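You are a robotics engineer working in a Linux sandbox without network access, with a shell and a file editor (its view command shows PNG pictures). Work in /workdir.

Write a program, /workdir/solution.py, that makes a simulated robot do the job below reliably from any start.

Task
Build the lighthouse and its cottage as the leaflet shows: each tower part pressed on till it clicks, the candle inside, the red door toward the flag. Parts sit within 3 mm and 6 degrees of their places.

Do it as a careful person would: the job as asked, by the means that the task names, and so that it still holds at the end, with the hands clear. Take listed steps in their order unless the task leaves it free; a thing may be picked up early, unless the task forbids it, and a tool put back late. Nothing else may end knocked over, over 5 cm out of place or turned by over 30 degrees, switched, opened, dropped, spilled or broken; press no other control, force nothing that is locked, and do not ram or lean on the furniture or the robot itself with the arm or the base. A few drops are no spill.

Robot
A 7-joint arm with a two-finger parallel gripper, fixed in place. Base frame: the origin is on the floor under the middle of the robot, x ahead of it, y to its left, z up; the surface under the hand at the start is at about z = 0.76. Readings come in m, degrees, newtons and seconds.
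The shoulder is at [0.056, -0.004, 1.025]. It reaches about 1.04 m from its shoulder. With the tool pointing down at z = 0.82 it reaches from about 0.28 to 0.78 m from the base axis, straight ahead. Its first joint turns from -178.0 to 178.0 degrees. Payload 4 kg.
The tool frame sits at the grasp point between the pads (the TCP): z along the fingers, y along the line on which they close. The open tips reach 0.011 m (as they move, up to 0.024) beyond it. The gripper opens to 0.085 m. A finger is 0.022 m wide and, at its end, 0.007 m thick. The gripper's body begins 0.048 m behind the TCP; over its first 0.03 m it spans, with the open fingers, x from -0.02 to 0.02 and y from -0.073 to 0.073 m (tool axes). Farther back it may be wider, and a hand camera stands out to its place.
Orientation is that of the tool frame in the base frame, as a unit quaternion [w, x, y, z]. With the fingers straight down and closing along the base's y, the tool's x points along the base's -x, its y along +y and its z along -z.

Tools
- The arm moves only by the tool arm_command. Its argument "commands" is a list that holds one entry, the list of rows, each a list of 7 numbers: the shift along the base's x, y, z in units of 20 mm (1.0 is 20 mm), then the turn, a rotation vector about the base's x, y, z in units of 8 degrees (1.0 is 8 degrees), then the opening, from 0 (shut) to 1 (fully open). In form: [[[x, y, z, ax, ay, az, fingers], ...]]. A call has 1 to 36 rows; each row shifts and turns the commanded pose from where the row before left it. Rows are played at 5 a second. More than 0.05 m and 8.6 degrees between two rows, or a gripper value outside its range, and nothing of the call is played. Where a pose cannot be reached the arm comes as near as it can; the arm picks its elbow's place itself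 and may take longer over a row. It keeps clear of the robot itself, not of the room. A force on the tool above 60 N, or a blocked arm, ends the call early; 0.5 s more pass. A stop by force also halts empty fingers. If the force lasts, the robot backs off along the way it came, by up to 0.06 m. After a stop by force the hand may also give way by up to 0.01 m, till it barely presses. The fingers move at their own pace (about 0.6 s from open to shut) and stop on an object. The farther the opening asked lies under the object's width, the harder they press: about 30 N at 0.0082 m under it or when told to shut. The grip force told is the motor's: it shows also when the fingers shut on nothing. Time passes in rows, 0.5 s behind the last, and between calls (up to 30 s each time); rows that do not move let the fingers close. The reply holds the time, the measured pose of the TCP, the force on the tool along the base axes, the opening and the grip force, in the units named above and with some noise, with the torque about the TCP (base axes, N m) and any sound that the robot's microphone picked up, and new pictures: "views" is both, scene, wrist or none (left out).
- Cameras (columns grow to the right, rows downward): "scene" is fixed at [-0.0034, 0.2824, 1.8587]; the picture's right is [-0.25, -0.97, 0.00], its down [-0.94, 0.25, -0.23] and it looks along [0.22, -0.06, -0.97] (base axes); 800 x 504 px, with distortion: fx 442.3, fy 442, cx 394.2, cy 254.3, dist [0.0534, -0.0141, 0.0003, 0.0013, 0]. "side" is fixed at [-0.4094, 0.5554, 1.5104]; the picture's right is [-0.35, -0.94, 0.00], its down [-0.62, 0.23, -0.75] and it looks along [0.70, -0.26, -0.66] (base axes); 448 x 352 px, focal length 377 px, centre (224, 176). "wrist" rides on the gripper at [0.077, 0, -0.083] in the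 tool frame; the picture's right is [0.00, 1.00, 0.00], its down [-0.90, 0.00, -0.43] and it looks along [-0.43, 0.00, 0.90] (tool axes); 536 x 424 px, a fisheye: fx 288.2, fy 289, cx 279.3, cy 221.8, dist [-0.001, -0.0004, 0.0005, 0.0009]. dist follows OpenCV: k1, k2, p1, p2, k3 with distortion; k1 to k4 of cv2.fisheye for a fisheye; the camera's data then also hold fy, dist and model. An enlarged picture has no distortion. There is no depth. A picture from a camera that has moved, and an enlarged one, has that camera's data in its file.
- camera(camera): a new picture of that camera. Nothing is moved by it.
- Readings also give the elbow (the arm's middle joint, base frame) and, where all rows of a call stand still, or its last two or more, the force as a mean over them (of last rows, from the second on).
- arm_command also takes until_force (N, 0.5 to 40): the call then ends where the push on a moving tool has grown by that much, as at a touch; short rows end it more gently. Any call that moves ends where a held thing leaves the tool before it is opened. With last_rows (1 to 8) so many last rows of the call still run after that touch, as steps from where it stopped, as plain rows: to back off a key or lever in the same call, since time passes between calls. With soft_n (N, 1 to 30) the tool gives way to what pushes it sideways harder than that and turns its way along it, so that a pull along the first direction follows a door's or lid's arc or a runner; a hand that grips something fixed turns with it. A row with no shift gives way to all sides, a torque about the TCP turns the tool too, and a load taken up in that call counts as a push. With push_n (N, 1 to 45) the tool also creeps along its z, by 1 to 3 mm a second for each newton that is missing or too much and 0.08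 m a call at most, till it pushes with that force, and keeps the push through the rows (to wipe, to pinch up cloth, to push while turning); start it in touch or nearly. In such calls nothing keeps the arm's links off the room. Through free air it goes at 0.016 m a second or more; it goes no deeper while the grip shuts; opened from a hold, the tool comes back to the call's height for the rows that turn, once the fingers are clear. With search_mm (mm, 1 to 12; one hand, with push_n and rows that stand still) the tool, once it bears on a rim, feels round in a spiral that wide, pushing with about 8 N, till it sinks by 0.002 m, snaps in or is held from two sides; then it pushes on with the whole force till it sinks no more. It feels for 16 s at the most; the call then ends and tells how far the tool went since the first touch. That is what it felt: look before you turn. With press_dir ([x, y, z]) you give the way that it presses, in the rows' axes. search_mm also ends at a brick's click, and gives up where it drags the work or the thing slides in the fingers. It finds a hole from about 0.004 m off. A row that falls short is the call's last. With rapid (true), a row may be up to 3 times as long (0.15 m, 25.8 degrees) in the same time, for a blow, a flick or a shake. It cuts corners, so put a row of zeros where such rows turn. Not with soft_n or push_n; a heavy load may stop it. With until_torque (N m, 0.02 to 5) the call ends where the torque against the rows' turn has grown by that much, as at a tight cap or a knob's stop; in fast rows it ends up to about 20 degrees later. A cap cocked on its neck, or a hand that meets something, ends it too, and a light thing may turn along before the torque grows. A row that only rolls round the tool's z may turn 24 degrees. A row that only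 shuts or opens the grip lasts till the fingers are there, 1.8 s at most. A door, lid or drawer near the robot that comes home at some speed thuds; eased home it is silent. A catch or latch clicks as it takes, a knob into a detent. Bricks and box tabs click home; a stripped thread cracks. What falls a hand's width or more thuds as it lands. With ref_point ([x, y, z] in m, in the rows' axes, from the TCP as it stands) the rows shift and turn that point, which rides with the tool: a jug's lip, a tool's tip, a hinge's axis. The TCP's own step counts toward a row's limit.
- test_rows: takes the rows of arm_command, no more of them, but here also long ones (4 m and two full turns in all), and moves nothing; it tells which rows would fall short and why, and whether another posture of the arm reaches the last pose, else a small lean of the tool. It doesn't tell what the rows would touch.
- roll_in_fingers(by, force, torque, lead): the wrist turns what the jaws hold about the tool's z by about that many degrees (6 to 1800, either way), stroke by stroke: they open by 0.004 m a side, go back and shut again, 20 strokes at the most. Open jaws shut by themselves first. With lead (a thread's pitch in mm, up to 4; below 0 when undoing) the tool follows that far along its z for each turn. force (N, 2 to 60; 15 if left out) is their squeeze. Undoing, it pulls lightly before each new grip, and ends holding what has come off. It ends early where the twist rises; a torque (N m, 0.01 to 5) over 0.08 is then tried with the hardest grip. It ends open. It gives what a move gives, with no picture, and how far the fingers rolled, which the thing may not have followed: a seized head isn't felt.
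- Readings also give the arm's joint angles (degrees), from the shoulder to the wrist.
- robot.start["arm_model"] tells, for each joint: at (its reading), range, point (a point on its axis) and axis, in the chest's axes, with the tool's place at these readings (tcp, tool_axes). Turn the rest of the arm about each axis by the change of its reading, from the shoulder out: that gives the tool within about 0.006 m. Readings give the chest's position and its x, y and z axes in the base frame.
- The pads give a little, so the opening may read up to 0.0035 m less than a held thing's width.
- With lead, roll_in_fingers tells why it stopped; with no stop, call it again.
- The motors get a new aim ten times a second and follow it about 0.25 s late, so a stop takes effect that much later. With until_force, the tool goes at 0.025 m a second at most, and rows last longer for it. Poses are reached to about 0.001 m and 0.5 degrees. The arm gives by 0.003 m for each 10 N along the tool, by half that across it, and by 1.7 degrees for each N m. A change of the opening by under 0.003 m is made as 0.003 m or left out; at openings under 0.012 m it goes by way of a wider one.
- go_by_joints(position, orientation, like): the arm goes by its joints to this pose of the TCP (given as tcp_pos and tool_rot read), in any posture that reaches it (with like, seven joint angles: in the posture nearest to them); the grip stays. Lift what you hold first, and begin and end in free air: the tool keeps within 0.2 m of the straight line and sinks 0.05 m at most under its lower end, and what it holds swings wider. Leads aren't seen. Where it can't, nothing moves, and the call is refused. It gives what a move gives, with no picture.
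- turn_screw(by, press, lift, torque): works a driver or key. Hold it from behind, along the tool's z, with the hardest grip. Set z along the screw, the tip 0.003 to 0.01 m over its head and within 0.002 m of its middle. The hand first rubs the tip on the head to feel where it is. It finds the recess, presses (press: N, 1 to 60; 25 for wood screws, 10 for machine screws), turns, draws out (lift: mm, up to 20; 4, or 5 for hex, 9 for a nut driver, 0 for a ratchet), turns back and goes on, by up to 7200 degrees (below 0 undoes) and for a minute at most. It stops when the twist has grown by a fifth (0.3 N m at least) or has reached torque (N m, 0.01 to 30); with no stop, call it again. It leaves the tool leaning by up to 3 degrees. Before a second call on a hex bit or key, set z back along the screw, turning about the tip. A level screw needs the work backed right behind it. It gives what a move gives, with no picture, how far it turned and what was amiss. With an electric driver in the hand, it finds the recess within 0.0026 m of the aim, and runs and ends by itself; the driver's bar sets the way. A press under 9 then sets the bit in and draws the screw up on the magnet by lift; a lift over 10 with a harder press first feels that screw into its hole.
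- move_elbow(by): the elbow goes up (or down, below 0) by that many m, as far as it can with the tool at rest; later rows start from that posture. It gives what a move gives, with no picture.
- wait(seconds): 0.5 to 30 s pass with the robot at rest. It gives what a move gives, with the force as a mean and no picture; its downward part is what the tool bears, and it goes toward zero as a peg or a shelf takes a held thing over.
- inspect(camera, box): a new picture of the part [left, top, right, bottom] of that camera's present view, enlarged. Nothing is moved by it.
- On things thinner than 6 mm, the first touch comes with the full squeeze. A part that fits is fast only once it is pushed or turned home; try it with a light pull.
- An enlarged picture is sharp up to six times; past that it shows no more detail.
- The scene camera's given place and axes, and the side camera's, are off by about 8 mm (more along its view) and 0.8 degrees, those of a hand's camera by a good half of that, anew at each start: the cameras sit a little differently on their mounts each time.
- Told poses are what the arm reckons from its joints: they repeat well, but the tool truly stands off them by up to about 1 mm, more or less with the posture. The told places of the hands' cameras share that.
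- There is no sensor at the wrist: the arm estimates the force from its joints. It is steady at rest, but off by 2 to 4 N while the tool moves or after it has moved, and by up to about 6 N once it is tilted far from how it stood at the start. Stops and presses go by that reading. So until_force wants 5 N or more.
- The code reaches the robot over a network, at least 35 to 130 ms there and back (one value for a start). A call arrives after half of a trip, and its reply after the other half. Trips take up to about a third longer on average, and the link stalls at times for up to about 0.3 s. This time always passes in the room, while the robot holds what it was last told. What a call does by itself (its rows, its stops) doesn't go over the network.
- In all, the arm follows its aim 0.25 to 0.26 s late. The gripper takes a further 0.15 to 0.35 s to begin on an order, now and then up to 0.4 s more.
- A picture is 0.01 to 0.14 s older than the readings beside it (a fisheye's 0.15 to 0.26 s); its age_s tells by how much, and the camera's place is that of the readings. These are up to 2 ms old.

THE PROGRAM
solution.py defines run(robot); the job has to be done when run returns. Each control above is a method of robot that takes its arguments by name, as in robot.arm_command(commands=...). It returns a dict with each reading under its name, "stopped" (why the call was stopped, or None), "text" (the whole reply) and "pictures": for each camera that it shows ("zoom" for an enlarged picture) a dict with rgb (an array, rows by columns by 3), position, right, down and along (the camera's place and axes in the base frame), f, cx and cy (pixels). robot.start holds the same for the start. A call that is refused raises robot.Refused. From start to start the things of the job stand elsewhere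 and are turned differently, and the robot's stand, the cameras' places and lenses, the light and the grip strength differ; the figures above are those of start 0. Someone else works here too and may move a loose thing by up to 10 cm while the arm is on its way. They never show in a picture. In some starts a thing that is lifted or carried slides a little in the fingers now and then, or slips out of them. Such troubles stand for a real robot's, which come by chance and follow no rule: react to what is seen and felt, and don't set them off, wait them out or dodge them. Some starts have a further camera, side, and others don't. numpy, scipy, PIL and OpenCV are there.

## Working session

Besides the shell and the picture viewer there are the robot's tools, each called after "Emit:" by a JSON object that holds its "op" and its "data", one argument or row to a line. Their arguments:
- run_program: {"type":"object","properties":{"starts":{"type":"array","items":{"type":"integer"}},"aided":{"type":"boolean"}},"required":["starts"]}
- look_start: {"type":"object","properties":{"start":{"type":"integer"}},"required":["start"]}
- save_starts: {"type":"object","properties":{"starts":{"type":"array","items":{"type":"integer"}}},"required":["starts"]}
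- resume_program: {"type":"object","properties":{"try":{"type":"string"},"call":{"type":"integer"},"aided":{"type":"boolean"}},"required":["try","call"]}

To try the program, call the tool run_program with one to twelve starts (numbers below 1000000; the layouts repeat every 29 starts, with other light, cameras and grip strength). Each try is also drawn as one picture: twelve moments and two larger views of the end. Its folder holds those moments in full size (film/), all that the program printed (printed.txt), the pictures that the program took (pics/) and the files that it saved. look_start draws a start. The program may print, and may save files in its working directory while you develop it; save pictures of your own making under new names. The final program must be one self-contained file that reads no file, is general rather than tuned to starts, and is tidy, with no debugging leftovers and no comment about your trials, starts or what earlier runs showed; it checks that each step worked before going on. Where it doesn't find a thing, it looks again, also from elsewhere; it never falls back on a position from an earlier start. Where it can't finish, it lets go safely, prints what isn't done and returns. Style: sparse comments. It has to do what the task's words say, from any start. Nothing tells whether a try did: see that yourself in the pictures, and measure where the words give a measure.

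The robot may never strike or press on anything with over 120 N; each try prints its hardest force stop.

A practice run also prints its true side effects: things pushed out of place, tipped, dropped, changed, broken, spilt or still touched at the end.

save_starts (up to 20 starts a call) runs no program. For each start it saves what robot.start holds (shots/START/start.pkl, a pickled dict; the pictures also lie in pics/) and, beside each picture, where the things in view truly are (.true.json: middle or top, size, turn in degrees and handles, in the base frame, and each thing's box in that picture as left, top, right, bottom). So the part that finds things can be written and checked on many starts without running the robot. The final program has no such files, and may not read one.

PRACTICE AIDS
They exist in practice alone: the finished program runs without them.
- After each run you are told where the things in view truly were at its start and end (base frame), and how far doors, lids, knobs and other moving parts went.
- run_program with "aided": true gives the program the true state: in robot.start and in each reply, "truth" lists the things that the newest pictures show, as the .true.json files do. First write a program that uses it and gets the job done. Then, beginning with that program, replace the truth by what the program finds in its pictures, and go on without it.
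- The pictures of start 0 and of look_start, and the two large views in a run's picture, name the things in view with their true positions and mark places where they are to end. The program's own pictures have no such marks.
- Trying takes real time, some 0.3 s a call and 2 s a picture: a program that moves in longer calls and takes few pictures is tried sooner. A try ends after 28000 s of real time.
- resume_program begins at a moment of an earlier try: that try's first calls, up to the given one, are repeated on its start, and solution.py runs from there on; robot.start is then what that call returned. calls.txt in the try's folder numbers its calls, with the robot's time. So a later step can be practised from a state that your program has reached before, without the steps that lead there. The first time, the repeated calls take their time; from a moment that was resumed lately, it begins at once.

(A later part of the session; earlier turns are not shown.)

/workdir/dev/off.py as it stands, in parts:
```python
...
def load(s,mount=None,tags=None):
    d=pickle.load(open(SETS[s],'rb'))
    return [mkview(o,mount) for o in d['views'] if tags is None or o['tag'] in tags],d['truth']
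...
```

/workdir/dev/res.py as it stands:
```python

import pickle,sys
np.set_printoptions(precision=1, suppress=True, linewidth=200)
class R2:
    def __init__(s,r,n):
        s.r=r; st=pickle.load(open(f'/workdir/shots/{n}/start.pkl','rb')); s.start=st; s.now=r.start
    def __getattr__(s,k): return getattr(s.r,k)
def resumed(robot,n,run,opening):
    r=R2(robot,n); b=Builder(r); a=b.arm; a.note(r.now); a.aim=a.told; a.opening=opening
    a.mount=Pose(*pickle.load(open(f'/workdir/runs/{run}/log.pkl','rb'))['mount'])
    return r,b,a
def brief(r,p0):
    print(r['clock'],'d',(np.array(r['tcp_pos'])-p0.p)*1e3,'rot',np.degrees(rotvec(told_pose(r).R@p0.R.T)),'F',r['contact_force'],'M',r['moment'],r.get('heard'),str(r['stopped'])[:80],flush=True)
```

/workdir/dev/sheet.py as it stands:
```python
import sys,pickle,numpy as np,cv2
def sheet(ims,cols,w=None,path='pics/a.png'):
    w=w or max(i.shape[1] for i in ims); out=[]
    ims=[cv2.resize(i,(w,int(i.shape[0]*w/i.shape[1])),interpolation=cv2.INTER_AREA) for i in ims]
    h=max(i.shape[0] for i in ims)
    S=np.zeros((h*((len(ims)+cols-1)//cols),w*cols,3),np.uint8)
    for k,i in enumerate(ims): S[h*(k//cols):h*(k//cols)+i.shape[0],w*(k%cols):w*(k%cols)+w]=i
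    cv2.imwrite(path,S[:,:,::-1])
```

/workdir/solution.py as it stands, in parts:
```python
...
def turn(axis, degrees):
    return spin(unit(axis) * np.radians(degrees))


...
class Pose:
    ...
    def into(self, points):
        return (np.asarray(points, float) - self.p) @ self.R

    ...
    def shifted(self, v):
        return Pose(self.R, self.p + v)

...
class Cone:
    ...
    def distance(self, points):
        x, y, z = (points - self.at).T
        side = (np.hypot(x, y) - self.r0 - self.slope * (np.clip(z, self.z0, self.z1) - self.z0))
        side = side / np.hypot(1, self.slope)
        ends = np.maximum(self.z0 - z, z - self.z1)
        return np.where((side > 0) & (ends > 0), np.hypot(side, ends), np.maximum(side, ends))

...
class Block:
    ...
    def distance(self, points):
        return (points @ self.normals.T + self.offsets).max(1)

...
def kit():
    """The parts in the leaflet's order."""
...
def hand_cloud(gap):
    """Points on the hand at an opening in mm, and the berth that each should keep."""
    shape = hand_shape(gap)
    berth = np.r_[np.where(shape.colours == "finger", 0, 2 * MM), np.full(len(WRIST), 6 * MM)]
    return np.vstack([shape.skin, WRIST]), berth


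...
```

```bash
cd /workdir; cat src/a_geom.py; cat dev/spy.py; cat dev/v.py dev/replay.py; ls runs/039_start606 runs/039_start606/pics | head -40
```

```text
"""Builds the toy lighthouse of the leaflet, guided by the hand camera."""
import contextlib
import functools
import itertools

import cv2
import numpy as np
from scipy.ndimage import map_coordinates
from scipy.optimize import least_squares
from scipy.spatial import ConvexHull
from scipy.spatial.transform import Rotation

MM = 0.001
X, Y, Z = np.eye(3)


# ---------------------------------------------------------------- geometry

def unit(v):
    v = np.asarray(v, float)
    return v / np.maximum(np.linalg.norm(v, axis=-1, keepdims=True), 1e-12)


def spin(vector):
    return cv2.Rodrigues(np.asarray(vector, float))[0]


def turn(axis, degrees):
    return spin(unit(axis) * np.radians(degrees))


def rotvec(R):
    return Rotation.from_matrix(R).as_rotvec()


def angle(a, b):
    return float(np.degrees(np.arccos(np.clip(unit(a) @ unit(b), -1, 1))))


def swing(a, b):
    """The shortest turn that takes direction a to direction b."""
    axis = np.cross(a, b)
    if np.linalg.norm(axis) < 1e-9:
        axis = np.cross(a, X if abs(a[0]) < 0.9 else Y)
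    return turn(axis, angle(a, b))


def heading(v):
    return float(np.degrees(np.arctan2(v[1], v[0])))


def wrap(degrees, period=360):
    return (degrees + period / 2) % period - period / 2


def level(v):
    return np.array([v[0], v[1], 0.0])


class Pose:
    def __init__(self, R=None, p=(0, 0, 0)):
        self.R = np.eye(3) if R is None else np.array(R, float)
        self.p = np.array(p, float)

    def __matmul__(self, other):
        return Pose(self.R @ other.R, self.R @ other.p + self.p)

    def __call__(self, points):
        return np.asarray(points, float) @ self.R.T + self.p

    def into(self, points):
        return (np.asarray(points, float) - self.p) @ self.R

    def inv(self):
        return Pose(self.R.T, -self.R.T @ self.p)

    def shifted(self, v):
        return Pose(self.R, self.p + v)

    def turned(self, R, about):
        return Pose(R @ self.R, about + R @ (self.p - about))

    def apart(self, other):
        return (float(np.linalg.norm(other.p - self.p)),
                float(np.degrees(np.linalg.norm(rotvec(other.R @ self.R.T)))))


class Cone:
    """A solid frustum on an axis along z."""

    def __init__(self, at, r0, z0, r1, z1):
        self.at, self.r0, self.z0, self.z1 = np.array([*at, 0.0]), r0, z0, z1
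        self.slope = (r1 - r0) / (z1 - z0)

    def distance(self, points):
        x, y, z = (points - self.at).T
        side = (np.hypot(x, y) - self.r0 - self.slope * (np.clip(z, self.z0, self.z1) - self.z0))
        side = side / np.hypot(1, self.slope)
        ends = np.maximum(self.z0 - z, z - self.z1)
        return np.where((side > 0) & (ends > 0), np.hypot(side, ends), np.maximum(side, ends))

    def hides(self, points, eye, slack):
        p, d = points - self.at, eye - points
        dz = np.where(np.abs(d[:, 2]) < 1e-9, 1e-9, d[:, 2])
        trim = min(slack, (self.z1 - self.z0) / 4)
        a, b = (self.z0 + trim - p[:, 2]) / dz, (self.z1 - trim - p[:, 2]) / dz
        first, last = np.maximum(np.minimum(a, b), 0), np.minimum(np.maximum(a, b), 1)
        r, dr = self.r0 - slack + self.slope * (p[:, 2] - self.z0), self.slope * dz
        A = d[:, 0] ** 2 + d[:, 1] ** 2 - dr ** 2
        B = p[:, 0] * d[:, 0] + p[:, 1] * d[:, 1] - r * dr
        C = p[:, 0] ** 2 + p[:, 1] ** 2 - r ** 2
        t = np.stack([first, last, np.clip(-B / np.maximum(A, 1e-12), first, last)])
        return (first < last) & ((A * t + 2 * B) * t + C < 0).any(0)

    def outline(self, eye):
        """The two lines along which the side turns away from the eye."""
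        e = eye - self.at
        cosine = (self.r0 + self.slope * (e[2] - self.z0)) / max(np.hypot(e[0], e[1]), 1e-9)
        if abs(cosine) > 0.97:
            return []
        r1 = self.r0 + self.slope * (self.z1 - self.z0)
        sides = np.arctan2(e[1], e[0]) + np.array([-1, 1]) * np.arccos(cosine)
        outs = [np.array([np.cos(a), np.sin(a), 0]) for a in sides]
        return [(self.at + o * self.r0 + Z * self.z0, self.at + o * r1 + Z * self.z1) for o in outs]


class Block:
    """A convex solid with flat faces."""

    def __init__(self, corners):
        self.corners = np.array(corners, float)
        self.hull = ConvexHull(self.corners)
        planes = np.unique(self.hull.equations.round(7), axis=0)
        self.normals, self.offsets = planes[:, :3], planes[:, 3]

    def distance(self, points):
        return (points @ self.normals.T + self.offsets).max(1)

    def hides(self, points, eye, slack):
        out = points @ self.normals.T + self.offsets + slack
        rate = (eye - points) @ self.normals.T
        t = -out / np.where(np.abs(rate) < 1e-12, 1e-12, rate)
        return np.where(rate < 0, t, 0).max(1).clip(0) < np.where(rate >= 0, t, 1).min(1).clip(None, 1)

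    def creases(self):
        hull = self.hull
        for i, (face, near) in enumerate(zip(hull.simplices, hull.neighbors)):
            for k, j in enumerate(near):
                if j > i and hull.equations[i, :3] @ hull.equations[j, :3] < 0.99:
                    yield self.corners[np.delete(face, k)]


def box(xs, ys, zs):
    return np.array(list(itertools.product(xs, ys, zs)), float)


def along(a, b, step):
    n = max(1, int(np.linalg.norm(b - a) / step))
    return a + np.outer((np.arange(n) + 0.5) / n, b - a), np.tile(unit(b - a), (n, 1))


def fill(triangle, step):
    n = int(max(np.linalg.norm(triangle - np.roll(triangle, 1, 0), axis=1)) / step) + 1
    return np.array([(i, j, n - i - j) for i in range(n + 1) for j in range(n + 1 - i)]) / n @ triangle


def thinned(points, size):
    return np.unique(np.round(points / size), axis=0, return_index=True)[1]


def circle(n):
    a = np.arange(n) * 2 * np.pi / n
    return np.stack([np.cos(a), np.sin(a), 0 * a], 1)


class Shape:
    """Solids, edges and coloured surface points of a thing. It is described in mm and kept in m."""

    def __init__(self, step=1.5, clear=False):
        self.step, self.clear = step * MM, clear
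        self.solids = []
        self.points, self.tangents = np.zeros((0, 3)), np.zeros((0, 3))
        self.skin, self.colours = np.zeros((0, 3)), np.zeros(0, str)

    def _edge(self, points, tangents):
        self.points, self.tangents = np.vstack([self.points, points]), np.vstack([self.tangents, tangents])

    def cover(self, points, colour):
        self.skin = np.vstack([self.skin, points])
        self.colours = np.append(self.colours, [colour] * len(points))
        return self

    def ring(self, r, z, at=(0, 0)):
        out = circle(max(12, int(2 * np.pi * r * MM / self.step)))
        self._edge((out * r + [*at, z]) * MM, np.cross(Z, out))
        return self

    def lathe(self, profile, colour="", at=(0, 0), rings=None):
        """A turned body; profile holds (radius, height) from below, rings the places with a sharp edge."""
        for i in range(len(profile)) if rings is None else rings:
            self.ring(*profile[i], at)
        closed = np.array([(0, profile[0][1]), *profile, (0, profile[-1][1])], float) * MM
        for a, b in zip(closed, closed[1:]):
            if b[1] > a[1]:
                self.solids.append(Cone(np.array(at) * MM, *a, *b))
            for r, z in np.linspace(a, b, int(np.linalg.norm(b - a) / (2.5 * self.step)) + 1, endpoint=False):
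                out = circle(int(2 * np.pi * r / (2.5 * self.step)) + 3)
                self.cover(out * r + [at[0] * MM, at[1] * MM, z], colour)
        return self

    def block(self, corners, colour="", edges=True):
        solid = Block(np.array(corners, float) * MM)
        self.solids.append(solid)
        for a, b in solid.creases() if edges else ():
            self._edge(*along(a, b, self.step))
        points = np.vstack([solid.corners] + [fill(solid.corners[f], 2 * self.step) for f in solid.hull.simplices])
        kept = np.union1d(np.arange(len(solid.corners)), thinned(points, 3 * self.step))
        return self.cover(points[kept], colour)

    def line(self, *corners):
        corners = np.array(corners, float) * MM
        for a, b in zip(corners, corners[1:]):
            self._edge(*along(a, b, self.step))
        return self

    def middle(self):
        return (self.skin.min(0) + self.skin.max(0)) / 2

    def radius(self):
        return float(np.linalg.norm(self.skin - self.middle, axis=1).max())

    def edges(self, eye):
        lines = [along(a, b, self.step) for s in self.solids if isinstance(s, Cone)
                 for a, b in s.outline(eye) if np.linalg.norm(b - a) > 1.713 * self.step]
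        return (np.vstack([self.points] + [p for p, _ in lines]),
                np.vstack([self.tangents] + [t for _, t in lines]))

    def hides(self, points, eye, slack=0.15 * MM):
        hidden = np.zeros(len(points), bool)
        for solid in () if self.clear else self.solids:
            hidden |= solid.hides(points, eye, slack)
        return hidden

    def distance(self, points):
        return np.min([solid.distance(points) for solid in self.solids], 0)


class Group(Shape):
    """Shapes that are fixed to each other; members holds (shape, pose)."""

    def __init__(self, members):
        super().__init__()
        self.members = members
        for shape, pose in members:
            self.skin, self.colours = np.vstack([self.skin, pose(shape.skin)]), np.append(self.colours, shape.colours)

    def edges(self, eye):
        found = [(pose, *shape.edges(pose.into(eye))) for shape, pose in self.members]
        return np.vstack([pose(p) for pose, p, _ in found]), np.vstack([t @ pose.R.T for pose, _, t in found])

    def hides(self, points, eye, slack=0.15 * MM):
        return np.any([shape.hides(pose.into(points), pose.into(eye), slack) for shape, pose in self.members], 0)


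import pickle, time, traceback, sys
np.set_printoptions(precision=1, suppress=True, linewidth=200)
_NAMES={'cottage':'white cottage','flag':'yellow flag pole','roof':'blue cottage roof','gallery':'blue gallery','candle':'battery candle','lantern':'clear lantern','dome':'red dome'}
_S=dict(home=Pose(),n=0,T={},clock=0,log=[],b=None,seen=set())
def _say(*a): print('%4d %4.0f'%(_S['n'],_S['clock']),*a,flush=True)
class _Robot:
    def __init__(s,r): s.r=r
    def __getattr__(s,k):
        f=getattr(s.r,k)
        if k in('start','Refused'): return f
        def g(**kw):
            _S['n']+=1
            try: r=f(**kw)
            except s.r.Refused as e: _say('REFUSED',k,e); raise
            _S['clock']=r.get('clock',_S['clock'])
            if k=='inspect':
                _S['seen']=set()
                if r.get('heard'): _say('HEARD in inspect',r['heard'])
                for t in r.get('truth',[]) or []: _S['T'][t['name']]=t; _S['seen'].add(t['name'])
                a=_S['b'].arm
                _S['log'].append(dict(n=_S['n'],told=(a.told.R,a.told.p),gap=a.gap,kw=kw,pic={k:v for k,v in r['pictures']['zoom'].items() if k!='rgb'},truth=r.get('truth'),who=[f.name for f in traceback.extract_stack()[-9:-1]]))
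            elif k=='test_rows':
                if 'every row' not in r['text']: _say('  test_rows:',r['text'][:300].replace('\n',' '))
            elif (r.get('stopped') and 'as was asked' not in r['stopped']) or r.get('heard'):
                _say('  ','stop:',str(r.get('stopped')).replace('stopped in ','').replace('the force on the tool changed by as much as was asked','asked')[:60].split(';')[0],'heard:',r.get('heard'),'F',r['contact_force'],'gap',r['finger_gap'])
            return r
        return g
def _err(part,pose):
    t=_S['T'].get(_NAMES.get(part.name,part.name))
    if not t or not pose: return 'no truth' if pose else 'NO POSE'
    c=pose(part.shape.middle); off=_S.get('off',np.zeros(3))
    return 'd%s tilt %.1f/%s yaw %.0f/%s%s'%((c-off-t['centre'])*1e3,angle(pose.R[:,2],Z),t['tilt'],heading(pose.R[:,0]),t['yaw'],'' if t['name'] in _S['seen'] else ' (old)')
def _wrap(cls,name,after=None,before=None):
    f=getattr(cls,name)
    def g(self,*a,**k):
        if before: before(self,*a)
        t=time.process_time()
        try: r=f(self,*a,**k)
        except Trouble as e:
            if name in('attempt','survey','travel'): _say('TROUBLE in',name,':',e)
            raise
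        if after: after(self,r,time.process_time()-t,*a)
        return r
    setattr(cls,name,g)
def _desc(m):
    if not m: return 'NONE'
    f=lambda s:'tilt %.0f roll %.0f op %.0f c%.2f'%(angle(s.tool.R[:,2],-Z),roll_of(s.tool),s.opening*1e3,s.cost)
    return 'w%.0f pitch %.0f tip %s | %s | %s | %.2f'%(m.width*1e3,angle(m.grasp.R[:,2],-Z),(m.grasp(Z*tip_reach(m.width))*1e3).round(),f(m.take),f(m.leave),m.cost)
def _isl(w):
    t=_S['T'].get('rocky island')
    return t and '%s %.1f'%((w.island.p-_S.get('off',0)-[*t['centre'][:2],.79])*1e3,wrap(heading(w.island.R[:,0])-t['yaw']))
def _gauged(s,r,t,*a):
    _say('gauge',r,_isl(s.world),'mount',np.degrees(rotvec(s.arm.mount.R)),(s.arm.mount(CAMERA.p)-CAMERA.p)*1e3)
    t=_S['T'].get('rocky island'); _S['mount']=(s.arm.mount.R,s.arm.mount.p)
    if t: _S['off']=s.world.island.p-[*t['centre'][:2],.79]
_wrap(Scout,'gauge',_gauged)
_wrap(Scout,'survey',lambda s,r,t:_say('survey %.0fs boards %d holder %s missing'%(t,len(s.world.boards),bool(s.world.holder)),[p.name for p in s.world.parts if not p.pose]))
_wrap(Scout,'confirm',lambda s,r,t,p:_say(' confirm',p.name,r,_err(p,p.pose),'%.2f'%appraise(p.shape,p.pose,p.views,s.world.things(p)) +(' seat %s'%(np.array(s.world.misfit(p))*[1e3,1e3,1,1]) if s.world.at_seat(p) else '') if r else ''))
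_wrap(Scout,'refit_island',lambda s,r,t,v,o:len(v)>1 and _say('  refit',r,_isl(s.world)))
_wrap(Scout,'scan',lambda s,r,t,c:_say(' scan',c*1e3,[p.name for p in s.world.parts if not p.pose]))
_wrap(Part,'lose',lambda s,r,t:traceback.extract_stack()[-3].name=='take' or _say(' LOST',s.name))
_wrap(Scout,'check_island',lambda s,r,t,v,held=():_say(' island',r,_isl(s.world),'%.2f'%appraise(s.world.assembly(),s.world.island,[v],held,False)))
_wrap(Planner,'to_seat',lambda s,r,t,*a:_say(' to_seat',_desc(r),'%.1fs'%t))
_wrap(Planner,'to_board',lambda s,r,t,*a:_say(' to_board',_desc(r),'%.1fs'%t))
_wrap(Builder,'attempt',None,lambda s,p,d:_say('==',p.name))
_wrap(Builder,'turn_flag',lambda s,r,t,p:_say(' turned flag'))
_wrap(Builder,'set_down',None,lambda s,t,st:_S.update(home=t@s.grasp))
_wrap(Builder,'restage',lambda s,r,t,p,m:_say(' RESTAGED',p.name))
_wrap(Mover,'travel')
_wrap(Builder,'back_off',None,lambda s,st:traceback.extract_stack()[-3].name=='reach_for' and _say('  MET at',(s.arm.pose.p-st.tool.p)*1e3,'F',s.arm.force))
_wrap(Builder,'reach_for',lambda s,r,t,p,m:_say(' reach',_err(p,p.pose),'tool err',(s.arm.pose.p-(p.pose@m.grasp).p)*1e3,'F',s.arm.force,'q',s.arm.joints.round()))
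_wrap(Builder,'take',lambda s,r,t,p,m:_say(' took gap %.1f'%(s.arm.gap*1e3)))
def _cg(s,r,t,v):
    d=_S['g0'].inv()@s.grasp; s_=s.part.shape
    _say(' grasp change',(d.inv()(_S['g0'].into(s_.middle))-_S['g0'].into(s_.middle))*1e3,np.degrees(rotvec(d.R.T)),'%.2f'%appraise(s_,s.held_pose(),[v]),_err(s.part,s.held_pose()))
_wrap(Builder,'check_grasp',_cg,lambda s,v:_S.update(g0=s.grasp))
_wrap(Builder,'line_up',lambda s,r,t,seat:_say(' lined up',(s.arm.pose.p-r.p)*1e3,'%.1f'%s.arm.pose.apart(r)[1],'F',s.arm.force))
_wrap(Builder,'slide_on',lambda s,r,t,h:_say(' slid',r,(s.arm.pose.p-h.p)*1e3,'F',s.arm.force),lambda s,h:_S.update(home=h))
_wrap(Builder,'press',lambda s,r,t,p:_say(' press',p.clicked,s.arm.snaps))
_wrap(Mover,'untwist',lambda s,r,t:_say(' UNTWIST',s.joints.round()))
_wrap(Arm,'creep',lambda s,r,t,w,l:traceback.extract_stack()[-3].name!='reach_for' and _say('   creep',(s.pose.p-_S['home'].p)*1e3,'%.1f'%s.pose.apart(_S['home'])[1],'F',s.force))
def _pr(s,r,t,p):
    if r: _S['home']=r.tool; _say(' pressing tilt %.0f roll %.0f c%.2f'%(angle(r.tool.R[:,2],-Z),roll_of(r.tool),r.cost))
_wrap(Planner,'pressing',_pr)
_wrap(Planner,'flanking',_pr,lambda s,p:_say(' MEND',p.name))
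_wrap(Arm,'push',lambda s,r,t,p,f:f>10 and _say('   push',f,_S['p0'],'->',(s.pose.p-_S['home'].p)*1e3,'%.1f'%s.pose.apart(_S['home'])[1],'F',s.force,'gap %.1f'%(s.gap*1e3)),lambda s,p,f:_S.update(p0=(s.pose.p-_S['home'].p)*1e3))
_wrap(Arm,'feel_for_hole',lambda s,r,t:_say('   FEEL',r,_S['n']-_S['n0'],_S['f0'],(s.pose.p-_S['home'].p)*1e3,'F',s.force),lambda s:_S.update(n0=_S['n'],f0=(s.pose.p-_S['home'].p)*1e3))
_wrap(Arm,'ease_off',lambda s,r,t:np.linalg.norm(s.force)>4 and _say('   eased',(s.pose.p-_S['home'].p)*1e3,'F',s.force))
_sas=sightings_at_seat
def sightings_at_seat(part,guess,views,world):
    r=_sas(part,guess,views,world)
    if len(views)==1:
        sc,p=max(r,key=lambda f:f[0]); _say('   in hand %.2f guess yaw %.0f'%(sc,heading(guess.R[:,0])),_err(part,p),'rel %.0f'%wrap(heading(p.R[:,0])-heading(views[0].tool.R[:,0])),'F',_S['b'].arm.force)
    return r
_wrap(Builder,'take',None,lambda s,p,m:p.name=='flag' and _say(' move',_desc(m)))
_init=Builder.__init__
def _binit(s,r): _S['b']=s; _init(s,r)
Builder.__init__=_binit
_run=run
def run(robot):
    for t in robot.start.get('truth',[]) or []: _S['T'][t['name']]=t
    try: _run(_Robot(robot))
    except Exception: print(traceback.format_exc())
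    _say('END cpu %.0f'%time.process_time(),[p.name for p in _S['b'].world.parts if not p.placed])
    T=_S['T']; i=T.get('rocky island')
    if i:
        I=Pose(turn(Z,i['yaw']),[*i['centre'][:2],.79]); out=[]
        for p in _S['b'].world.parts:
            t=T.get(_NAMES.get(p.name,p.name)); d=(I.into(t['centre'])-p.seat(p.shape.middle))*1e3; y=wrap(t['yaw']-i['yaw'],p.period) if p.period else 0
            out.append('%s %.0f/%.0f/%d/%.0f'%(''.join(w[0] for w in p.name.split()) if ' ' in p.name else p.name[:3],np.hypot(*d[:2]),d[2],t['tilt'],y))
        _say('FINAL',' '.join(out))
    pickle.dump(dict(log=_S['log'],mount=_S.get('mount')),open('log.pkl','wb'))
    print('\n'*3000)
import sys,glob,pickle; sys.path.insert(0,'/workdir/dev')
from sheet import *
from PIL import Image
import numpy as np
ims=[]
for a in sys.argv[3:]:
    if 'start' in a:
        r='/workdir/runs/'+a; files=sorted(glob.glob(r+'/pics/*_zoom.png'),key=lambda f:int(f.split('/')[-1].split('_')[0]))
        F=dict(zip([o['n'] for o in pickle.load(open(r+'/log.pkl','rb'))['log']],files)); continue
    ims.append(np.array(Image.open(F[int(a)]).convert('RGB')))
sheet(ims,int(sys.argv[1]),int(sys.argv[2]))
import sys,glob,json,pickle,resource,time,os
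import numpy as np
from PIL import Image
def peak(): return resource.getrusage(resource.RUSAGE_SELF).ru_maxrss/1024
print('base',rss())
sys.path.insert(0,'/workdir'); import solution as S
print('import',rss())
run=sys.argv[1]; n=sys.argv[2]
class Done(Exception): pass
class Robot:
    class Refused(Exception): pass
    def __init__(s):
        s.start=pickle.load(open(f'/workdir/shots/{n}/start.pkl','rb')); s.pose=S.told_pose(s.start)
        s.files=sorted(glob.glob(f'/workdir/runs/{run}/pics/*_zoom.png'),key=lambda f:int(f.split('/')[-1].split('_')[0]))
    def test_rows(s,commands): return {'text':'every row'}
    def arm_command(s,commands,**k):
        for r in commands[0]:
            s.pose=S.Pose(S.spin(np.radians(np.array(r[3:6])*8))@s.pose.R,s.pose.p+np.array(r[:3])*.02)
        x,y,z,w=S.Rotation.from_matrix(s.pose.R).as_quat()
        return dict(s.start,tcp_pos=s.pose.p,tool_rot=[w,x,y,z],stopped=None,**{'joint angles':[0,40,0,60,0,60,0]})
    def inspect(s,camera,box):
        print(' inspect rss %.0f peak %.0f cpu %.1f'%(rss(),peak(),time.process_time()))
        if not s.files: raise Done
        f=s.files.pop(0); p=json.load(open(f[:-3]+'json')); p['rgb']=np.array(Image.open(f).convert('RGB'))
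        return {'pictures':{'zoom':p}}
b=S.Builder(Robot())
b.scout.survey()
print('survey rss %.0f peak %.0f cpu %.1f'%(rss(),peak(),time.process_time()))
for p in b.world.parts: print(p.name,p.pose and (p.pose(p.shape.middle)*1e3).round(1))
if len(sys.argv)>3:
    for p in b.world.parts:
        b.planner.to_seat(p,5.5); b.planner.to_board(p,14); print(p.name,'rss %.0f peak %.0f'%(rss(),peak()))
runs/039_start606:
calls.txt
film
film.png
log.pkl
pics
printed.txt
solution.py

runs/039_start606/pics:
000_scene.json
000_scene.png
000_side.json
000_side.png
000_wrist.json
000_wrist.png
001_zoom.json
001_zoom.png
007_zoom.json
007_zoom.png
008_zoom.json
008_zoom.png
012_zoom.json
012_zoom.png
015_zoom.json
015_zoom.png
019_zoom.json
019_zoom.png
022_zoom.json
022_zoom.png
026_zoom.json
026_zoom.png
030_zoom.json
030_zoom.png
033_zoom.json
033_zoom.png
037_zoom.json
037_zoom.png
041_zoom.json
041_zoom.png
```

```bash
cd /workdir; python3 - <<'E'
import pickle
L=pickle.load(open('runs/039_start606/log.pkl','rb'))['log']
print([(o['n'],o['who'][-3:-1]) for o in L if 100<o['n']<265])
E
python3 dev/v.py 4 400 039_start606 106 109 117 119 125 128 140 141
```

```text
[(106, ['views_of', 'look']), (109, ['views_of', 'look']), (112, ['reach_for', 'look']), (117, ['turn_flag', 'look']), (119, ['turn_flag', 'look']), (125, ['views_of', 'look']), (128, ['views_of', 'look']), (131, ['reach_for', 'look']), (140, ['line_up', 'look']), (141, ['look_at_load', 'look']), (144, ['look_at_load', 'look']), (173, ['line_up', 'look']), (174, ['look_at_load', 'look']), (177, ['look_at_load', 'look']), (207, ['line_up', 'look']), (208, ['look_at_load', 'look']), (211, ['look_at_load', 'look']), (249, ['views_of', 'look']), (252, ['views_of', 'look']), (255, ['views_of', 'look']), (258, ['views_of',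 'look']), (261, ['views_of', 'look']), (264, ['views_of', 'look'])]
```

View /workdir/pics/a.png

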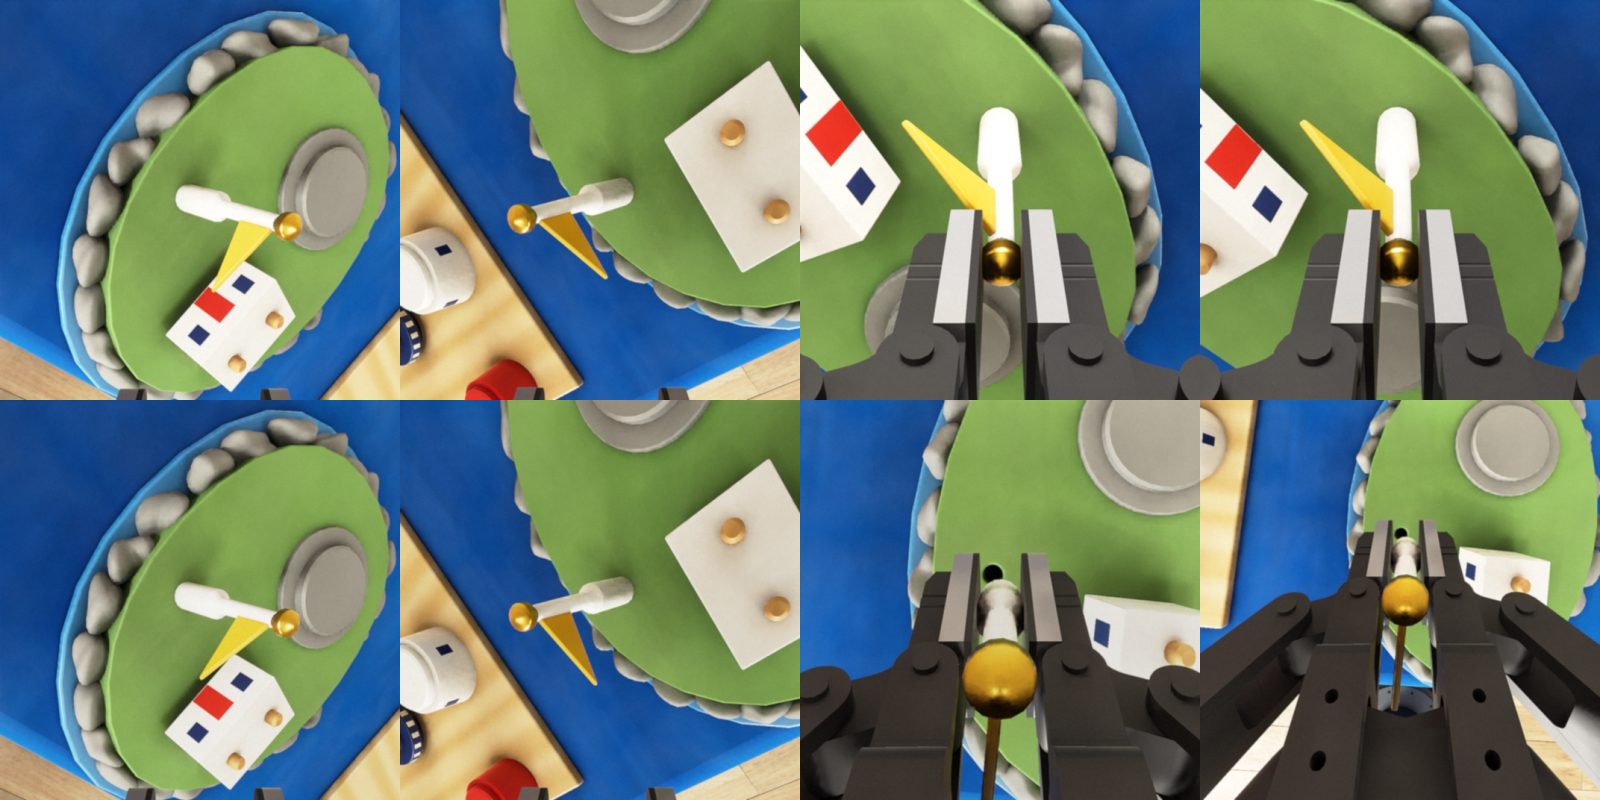

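```bash
cd /workdir; python3 - <<'E'
import pickle
L=pickle.load(open('runs/039_start606/log.pkl','rb'))['log']
for o in L:
    if 80<o['n']<270:
        T={t['name']:t for t in o['truth'] or []}
        print(o['n'],[(k[:8],T[k]['centre'],T[k]['yaw'],T[k]['tilt']) for k in ('rocky island','yellow flag pole','white cottage') if k in T])
E
python3 dev/v.py 4 400 039_start606 173 177 207 211 249 252 255 258
```

```text
85 [('rocky is', [0.471, 0.424, 0.78], -139.0, 0), ('yellow f', [0.416, 0.439, 0.865], -129.0, 0), ('white co', [0.439, 0.388, 0.808], -139.0, 0)]
86 [('rocky is', [0.471, 0.424, 0.78], -139.0, 0), ('yellow f', [0.416, 0.439, 0.865], -129.0, 0), ('white co', [0.439, 0.388, 0.808], -139.0, 0)]
89 [('rocky is', [0.471, 0.424, 0.78], -139.0, 0), ('yellow f', [0.417, 0.438, 0.844], -129.0, 1), ('white co', [0.439, 0.388, 0.808], -139.0, 0)]
106 [('rocky is', [0.471, 0.423, 0.78], -139.0, 0), ('yellow f', [0.416, 0.438, 0.822], -129.0, 0), ('white co', [0.441, 0.383, 0.813], -139.0, 15)]
109 [('rocky is', [0.471, 0.423, 0.78], -139.0, 0), ('yellow f', [0.416, 0.438, 0.822], -129.0, 0), ('white co', [0.441, 0.383, 0.813], -139.0, 15)]
112 [('rocky is', [0.471, 0.423, 0.78], -139.0, 0), ('yellow f', [0.416, 0.438, 0.822], -129.0, 0), ('white co', [0.441, 0.383, 0.813], -139.0, 15)]
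117 [('rocky is', [0.471, 0.423, 0.78], -139.0, 0), ('yellow f', [0.415, 0.438, 0.823], -129.0, 0), ('white co', [0.441, 0.383, 0.813], -139.0, 15)]
119 [('rocky is', [0.471, 0.423, 0.78], -139.0, 0), ('yellow f', [0.414, 0.44, 0.823], -138.0, 0), ('white co', [0.441, 0.383, 0.813], -139.0, 15)]
125 [('rocky is', [0.471, 0.423, 0.78], -139.0, 0), ('yellow f', [0.413, 0.44, 0.822], -140.0, 0), ('white co', [0.441, 0.383, 0.813], -139.0, 15)]
128 [('rocky is', [0.471, 0.423, 0.78], -139.0, 0), ('yellow f', [0.413, 0.44, 0.822], -140.0, 0), ('white co', [0.441, 0.383, 0.813], -139.0, 15)]
131 [('rocky is', [0.471, 0.423, 0.78], -139.0, 0), ('yellow f', [0.413, 0.44, 0.822], -140.0, 0), ('white co', [0.441, 0.383, 0.813], -139.0, 15)]
140 [('rocky is', [0.471, 0.423, 0.78], -139.0, 0), ('yellow f', [0.413, 0.434, 0.866], -137.0, 0), ('white co', [0.441, 0.383, 0.813], -139.0, 15)]
141 [('rocky is', [0.471, 0.423, 0.78], -139.0, 0), ('yellow f', [0.413, 0.434, 0.867], -137.0, 0), ('white co', [0.441, 0.383, 0.813], -139.0, 15)]
144 [('rocky is', [0.471, 0.423, 0.78], -139.0, 0), ('yellow f', [0.413, 0.435, 0.846], -137.0, 0), ('white co', [0.441, 0.383, 0.813], -139.0, 15)]
173 [('rocky is', [0.471, 0.423, 0.78], -139.0, 0), ('yellow f', [0.409, 0.438, 0.865], -164.0, 5), ('white co', [0.44, 0.384, 0.813], -139.0, 12)]
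174 [('rocky is', [0.471, 0.423, 0.78], -139.0, 0), ('yellow f', [0.409, 0.438, 0.865], -164.0, 5), ('white co', [0.44, 0.384, 0.813], -139.0, 12)]
177 [('rocky is', [0.471, 0.423, 0.78], -139.0, 0), ('yellow f', [0.406, 0.432, 0.852], -159.0, 9), ('white co', [0.44, 0.384, 0.813], -139.0, 12)]
207 [('rocky is', [0.471, 0.423, 0.78], -139.0, 0), ('yellow f', [0.411, 0.437, 0.87], -156.0, 20), ('white co', [0.438, 0.387, 0.808], -139.0, 0)]
208 [('rocky is', [0.471, 0.423, 0.78], -139.0, 0), ('yellow f', [0.411, 0.437, 0.87], -156.0, 20), ('white co', [0.438, 0.387, 0.808], -139.0, 0)]
211 [('rocky is', [0.471, 0.423, 0.78], -139.0, 0), ('yellow f', [0.412, 0.438, 0.843], -152.0, 12), ('white co', [0.438, 0.387, 0.808], -139.0, 0)]
249 [('rocky is', [0.471, 0.423, 0.78], -139.0, 0), ('yellow f', [0.357, 0.386, 0.78], -73.0, 115), ('white co', [0.438, 0.387, 0.808], -139.0, 0)]
252 [('rocky is', [0.471, 0.423, 0.78], -139.0, 0), ('yellow f', [0.357, 0.386, 0.78], -73.0, 115), ('white co', [0.438, 0.387, 0.808], -139.0, 0)]
255 [('rocky is', [0.471, 0.423, 0.78], -139.0, 0), ('yellow f', [0.357, 0.386, 0.78], -73.0, 115), ('white co', [0.438, 0.387, 0.808], -139.0, 0)]
258 [('rocky is', [0.471, 0.423, 0.78], -139.0, 0), ('yellow f', [0.357, 0.386, 0.78], -73.0, 115), ('white co', [0.438, 0.387, 0.808], -139.0, 0)]
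261 [('rocky is', [0.471, 0.423, 0.78], -139.0, 0), ('yellow f', [0.357, 0.386, 0.78], -73.0, 115), ('white co', [0.438, 0.387, 0.808], -139.0, 0)]
264 [('rocky is', [0.471, 0.423, 0.78], -139.0, 0), ('yellow f', [0.357, 0.386, 0.78], -73.0, 115), ('white co', [0.438, 0.387, 0.808], -139.0, 0)]
267 [('rocky is', [0.471, 0.423, 0.78], -139.0, 0), ('yellow f', [0.357, 0.386, 0.78], -73.0, 115), ('white co', [0.438, 0.387, 0.808], -139.0, 0)]
```

View /workdir/pics/a.png

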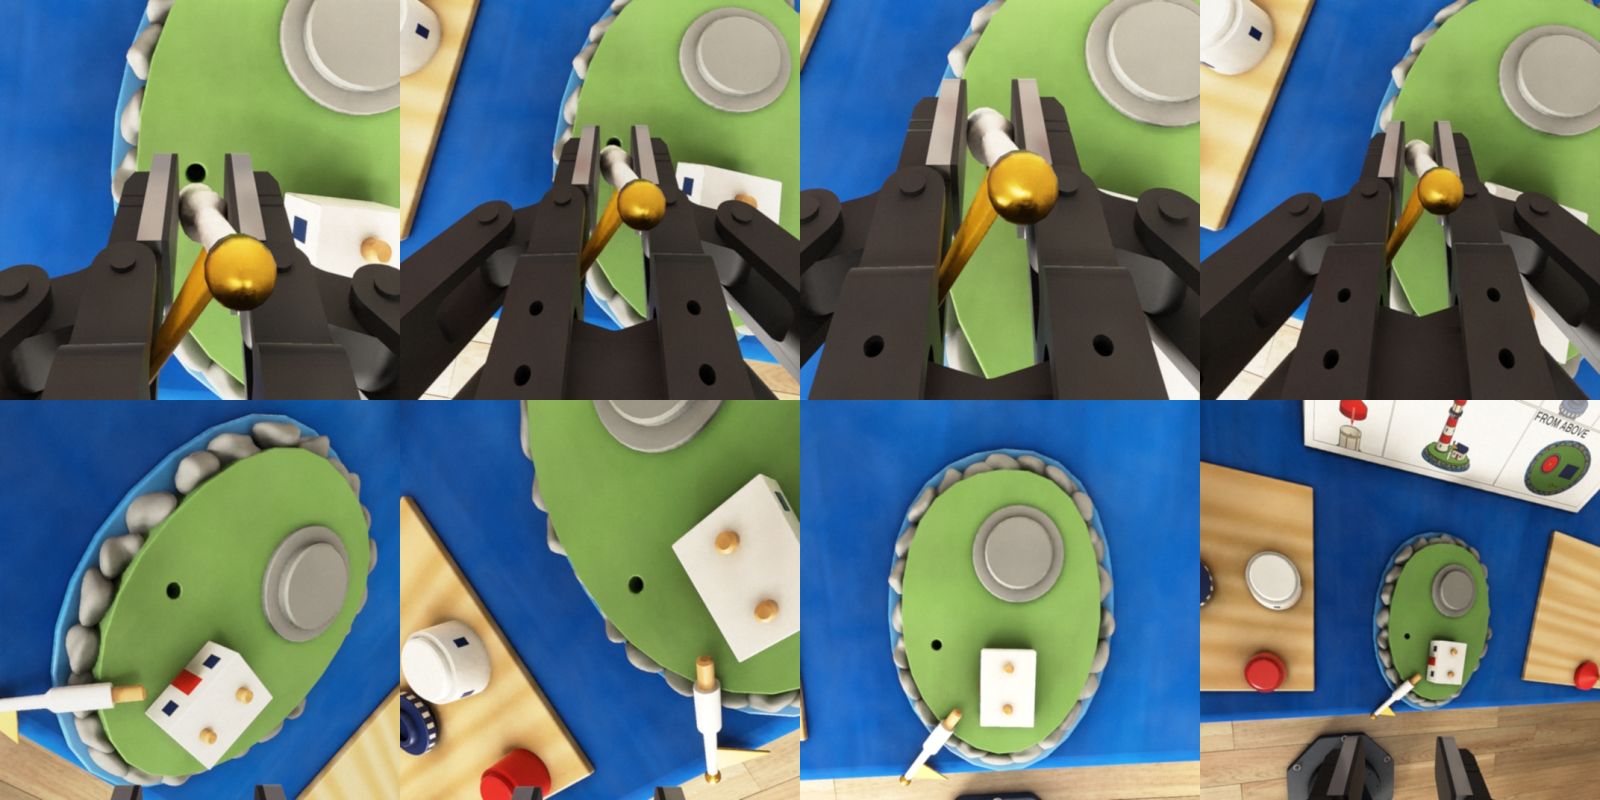

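```bash
cd /workdir; sed -n '85,110p' runs/039_start606/calls.txt | cut -c1-200; ls runs/039_start606/film; python3 dev/v.py 3 520 039_start606 85 86 89; cat dev/exp.sh; sed -n 1,60p dev/x9.py
```

```text
85 151.6 s inspect
86 151.7 s inspect
87 152.8 s arm_command
88 154.5 s arm_command
89 154.6 s inspect
90 155.6 s arm_command
91 156.6 s arm_command
92 157.6 s arm_command
93 158.6 s arm_command
94 159.6 s arm_command
95 160.5 s arm_command
96 161.5 s arm_command
97 163.5 s arm_command
98 165.5 s arm_command
99 167.7 s arm_command
100 168.8 s arm_command
101 169.8 s arm_command
102 171.2 s arm_command
103 172.8 s arm_command
104 172.9 s test_rows
105 178.9 s arm_command
106 179.0 s inspect
107 179.1 s test_rows
108 183.7 s arm_command
109 183.8 s inspect
110 184.8 s test_rows
00_0s.png
01_32s.png
02_80s.png
03_117s.png
04_153s.png
05_195s.png
06_243s.png
07_302s.png
08_377s.png
09_535s.png
10_665s.png
11_811s.png
#!/bin/sh
cd /workdir; cat src/*.py dev/res.py dev/$1.py > solution.py; python3 -m py_compile solution.py
def setup(robot,n,run,opening,upto):
    r,b,a=resumed(robot,n,run,opening); w=b.world; _S['b']=b
    rr=_Robot(r); a.robot=b.scout.robot=rr
    T=rr.inspect(camera='scene',box=[0,0,800,504])['truth']
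    i=_S['T']['rocky island']; w.island=Pose(turn(Z,i['yaw']),[*i['centre'][:2],.79]); b.scout.surveyed=True
    for p in w.parts:
        if p.name==upto: p.pose=w.island@p.seat; break
        p.placed=True; p.clicked=p.clicks
    w.move_island(w.island); a.snaps=sum(p.clicked for p in w.parts)
    return b,a,w,p
def run(robot):
    b,a,w,p=setup(robot,38,'023_start38',0,'lantern')
    a.snaps-=1
    a.ease_off(); a.grip(.06); a.follow([a.pose.shifted(Z*.06)])
    b.build(p); print(p.clicked,a.snaps)
```

View /workdir/pics/a.png

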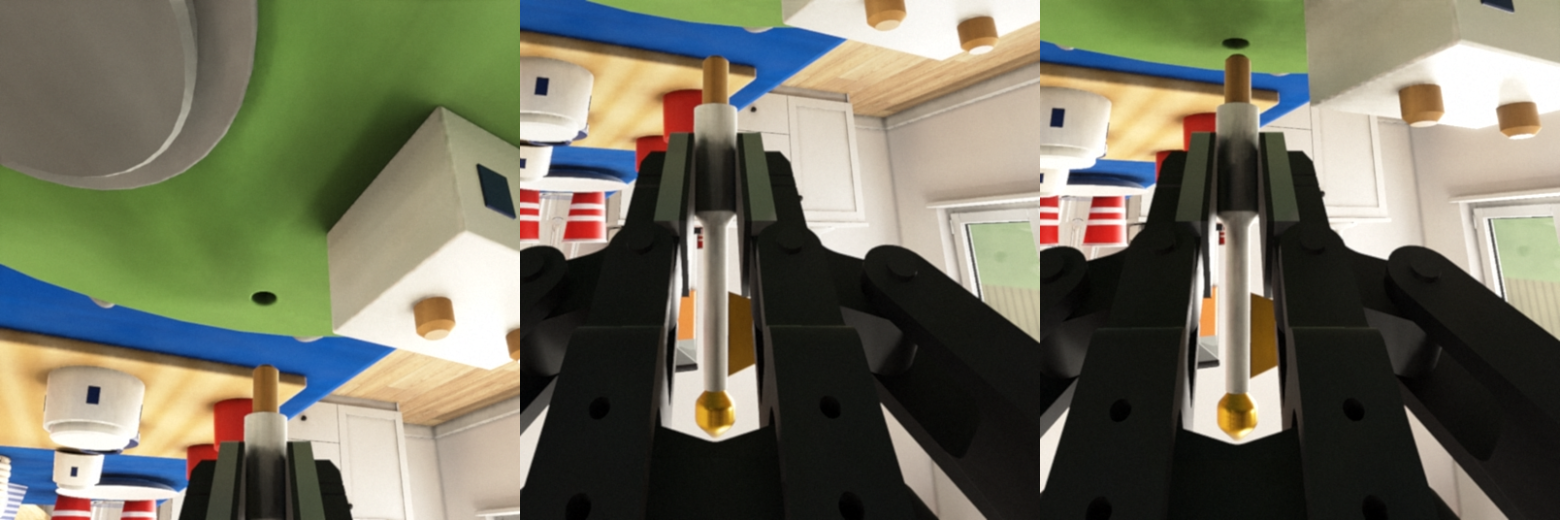

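```bash
cd /workdir; cat dev/p1.py; cat > /tmp/t.py <<'E'
import sys,pickle; sys.path.insert(0,'/workdir'); import solution as S, numpy as np
from solution import *
L={o['n']:o for o in pickle.load(open('runs/039_start606/log.pkl','rb'))['log']}
tool=Pose(*L[89]['told']).shifted(-Z*.021)
I=Pose(turn(Z,-139),[.471,.4235,.79]); c=kit()[0]; cp=I@c.seat
print(I.into(tool.p)*1e3, I.R.T@tool.R)
for gap in (13,31):
  for back in np.arange(0,.08,.01):
    pts,b=hand_cloud(gap); t=tool.shifted(-back*tool.R[:,2]); d=c.shape.distance(cp.into(t(pts))); i=d.argmin()
    print(gap,back,d[i]*1e3,pts[i]*1e3,cp.into(t(pts[i]))*1e3)
print(I.into(Pose(*L[106]['told']).p)*1e3, I.R.T@L[106]['told'][0])
E
python3 /tmp/t.py
```

```text
exec(open('/workdir/dev/off.py').read())
def desc(m,pose):
    if not m: return 'NONE'
    f=lambda s:'tilt %.0f roll %.0f op %.0f c%.2f'%(angle(s.tool.R[:,2],-Z),roll_of(s.tool),s.opening*1e3,s.cost)
    tip=m.grasp(Z*tip_reach(m.width))
    return 'w%.0f pitch %.0f tip %s | %s | %s | %.2f'%(m.width*1e3,angle(m.grasp.R[:,2],-Z),(tip*1e3).round(),f(m.take),f(m.leave),m.cost)
for s in [int(a) for a in sys.argv[1:]]:
    w,m=mkworld(s); V,T=load(s,m); w.map_table([v for v in V if v.tag in('wide','tower board','cottage board')])
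    f=f'dev/stock{s}.pkl'
    if not os.path.exists(f):
        take_stock(w.parts,[([v for v in V if v.tag==n],b.p,.23) for n,b in zip(('tower board','cottage board'),w.boards)],w)
        for p in w.parts:
            vs=[v for v in V if v.tag==tname(p)][:2]
            if vs: p.pose=sightings_of(p,vs,p.pose(p.shape.middle),.021,w)[0][1]
        print(' '.join('%s %.0f'%(p.name[:7],1e3*np.linalg.norm(p.pose(p.shape.middle)-T[tname(p)]['centre'])) for p in w.parts))
        pickle.dump([(p.pose.R,p.pose.p) for p in w.parts],open(f,'wb'))
    for p,q in zip(w.parts,pickle.load(open(f,'rb'))): p.pose=Pose(*q)
    del V
    pl=Planner(w,Kinematics(pickle.load(open(f'shots/{s}/start.pkl','rb')))); print('==',s)
    for p in w.parts:
        for k in range(3):
            t0=time.time(); mv=pl.to_seat(p,(4 if p.stands else 5.5) if k==0 else 10); t1=time.time()
            if mv is None or mv.cost>2 or t1-t0>3 or k: print('%-13s T%.0f'%(p.name[:13],angle(p.pose.R[:,2],Z)),desc(mv,p.pose),'%.1fs'%(t1-t0),flush=True)
            if mv: break
            mv=pl.to_board(p,14); print('   stage',desc(mv,p.pose),'%.1fs'%(time.time()-t1),flush=True)
            if not mv: break
            p.pose=mv.target
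        p.placed=True; p.pose=w.island@p.seat
[  9.8 -32.1  32.8] [[-0.3  0.9  0.3]
 [ 0.6  0.4 -0.7]
 [-0.7  0.  -0.7]]
13 0.0 2.969670129134831 [ 11.   38.5 -21.5] [-13.   -1.6  40. ]
13 0.01 1.749127737653594 [ 7.5 20.   3.9] [-24.1 -21.6  31.7]
13 0.02 1.9218882495365686 [ 7.5 20.  13.6] [-24.1 -21.4  31.9]
13 0.03 2.7594388167278305 [11.  13.5 24.5] [-30.8 -22.6  28.7]
13 0.04 5.8470344736045 [11.  13.5 24.5] [-33.8 -16.   35.7]
13 0.05 12.565625323450764 [11.  13.5 24.5] [-36.9  -9.5  42.6]
13 0.06 19.430065936462267 [11.   6.5 24.5] [-46.4  -5.9  49.4]
13 0.07 26.340486411782244 [11.   6.5 24.5] [-49.5   0.6  56.3]
31 0.0 -0.40552696932890514 [11.  22.5 -4.2] [-22.2 -19.6  27.9]
31 0.01 -0.4123104147333023 [11.  22.5  3.4] [-22.9 -18.   29.6]
31 0.02 -0.5044493544042739 [11.  22.5 13.5] [-22.9 -18.1  29.5]
31 0.03 -0.605784266536874 [11.  21.1 23.6] [-24.1 -18.8  29.4]
31 0.04 6.2678523189362565 [11.  15.5 23.6] [-32.3 -14.6  36.3]
31 0.05 10.896574921345103 [11.  22.5 23.6] [-29.   -5.1  43.2]
31 0.06 16.832148629778125 [11.  22.5 23.6] [-32.1   1.4  50.1]
31 0.07 24.297729405431674 [11.  22.5 23.6] [-35.2   7.9  57. ]
[ 96.  -62.3 131.1] [[-0.7 -0.7 -0.4]
 [-0.7  0.6  0.3]
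 [-0.   0.5 -0.9]]
```

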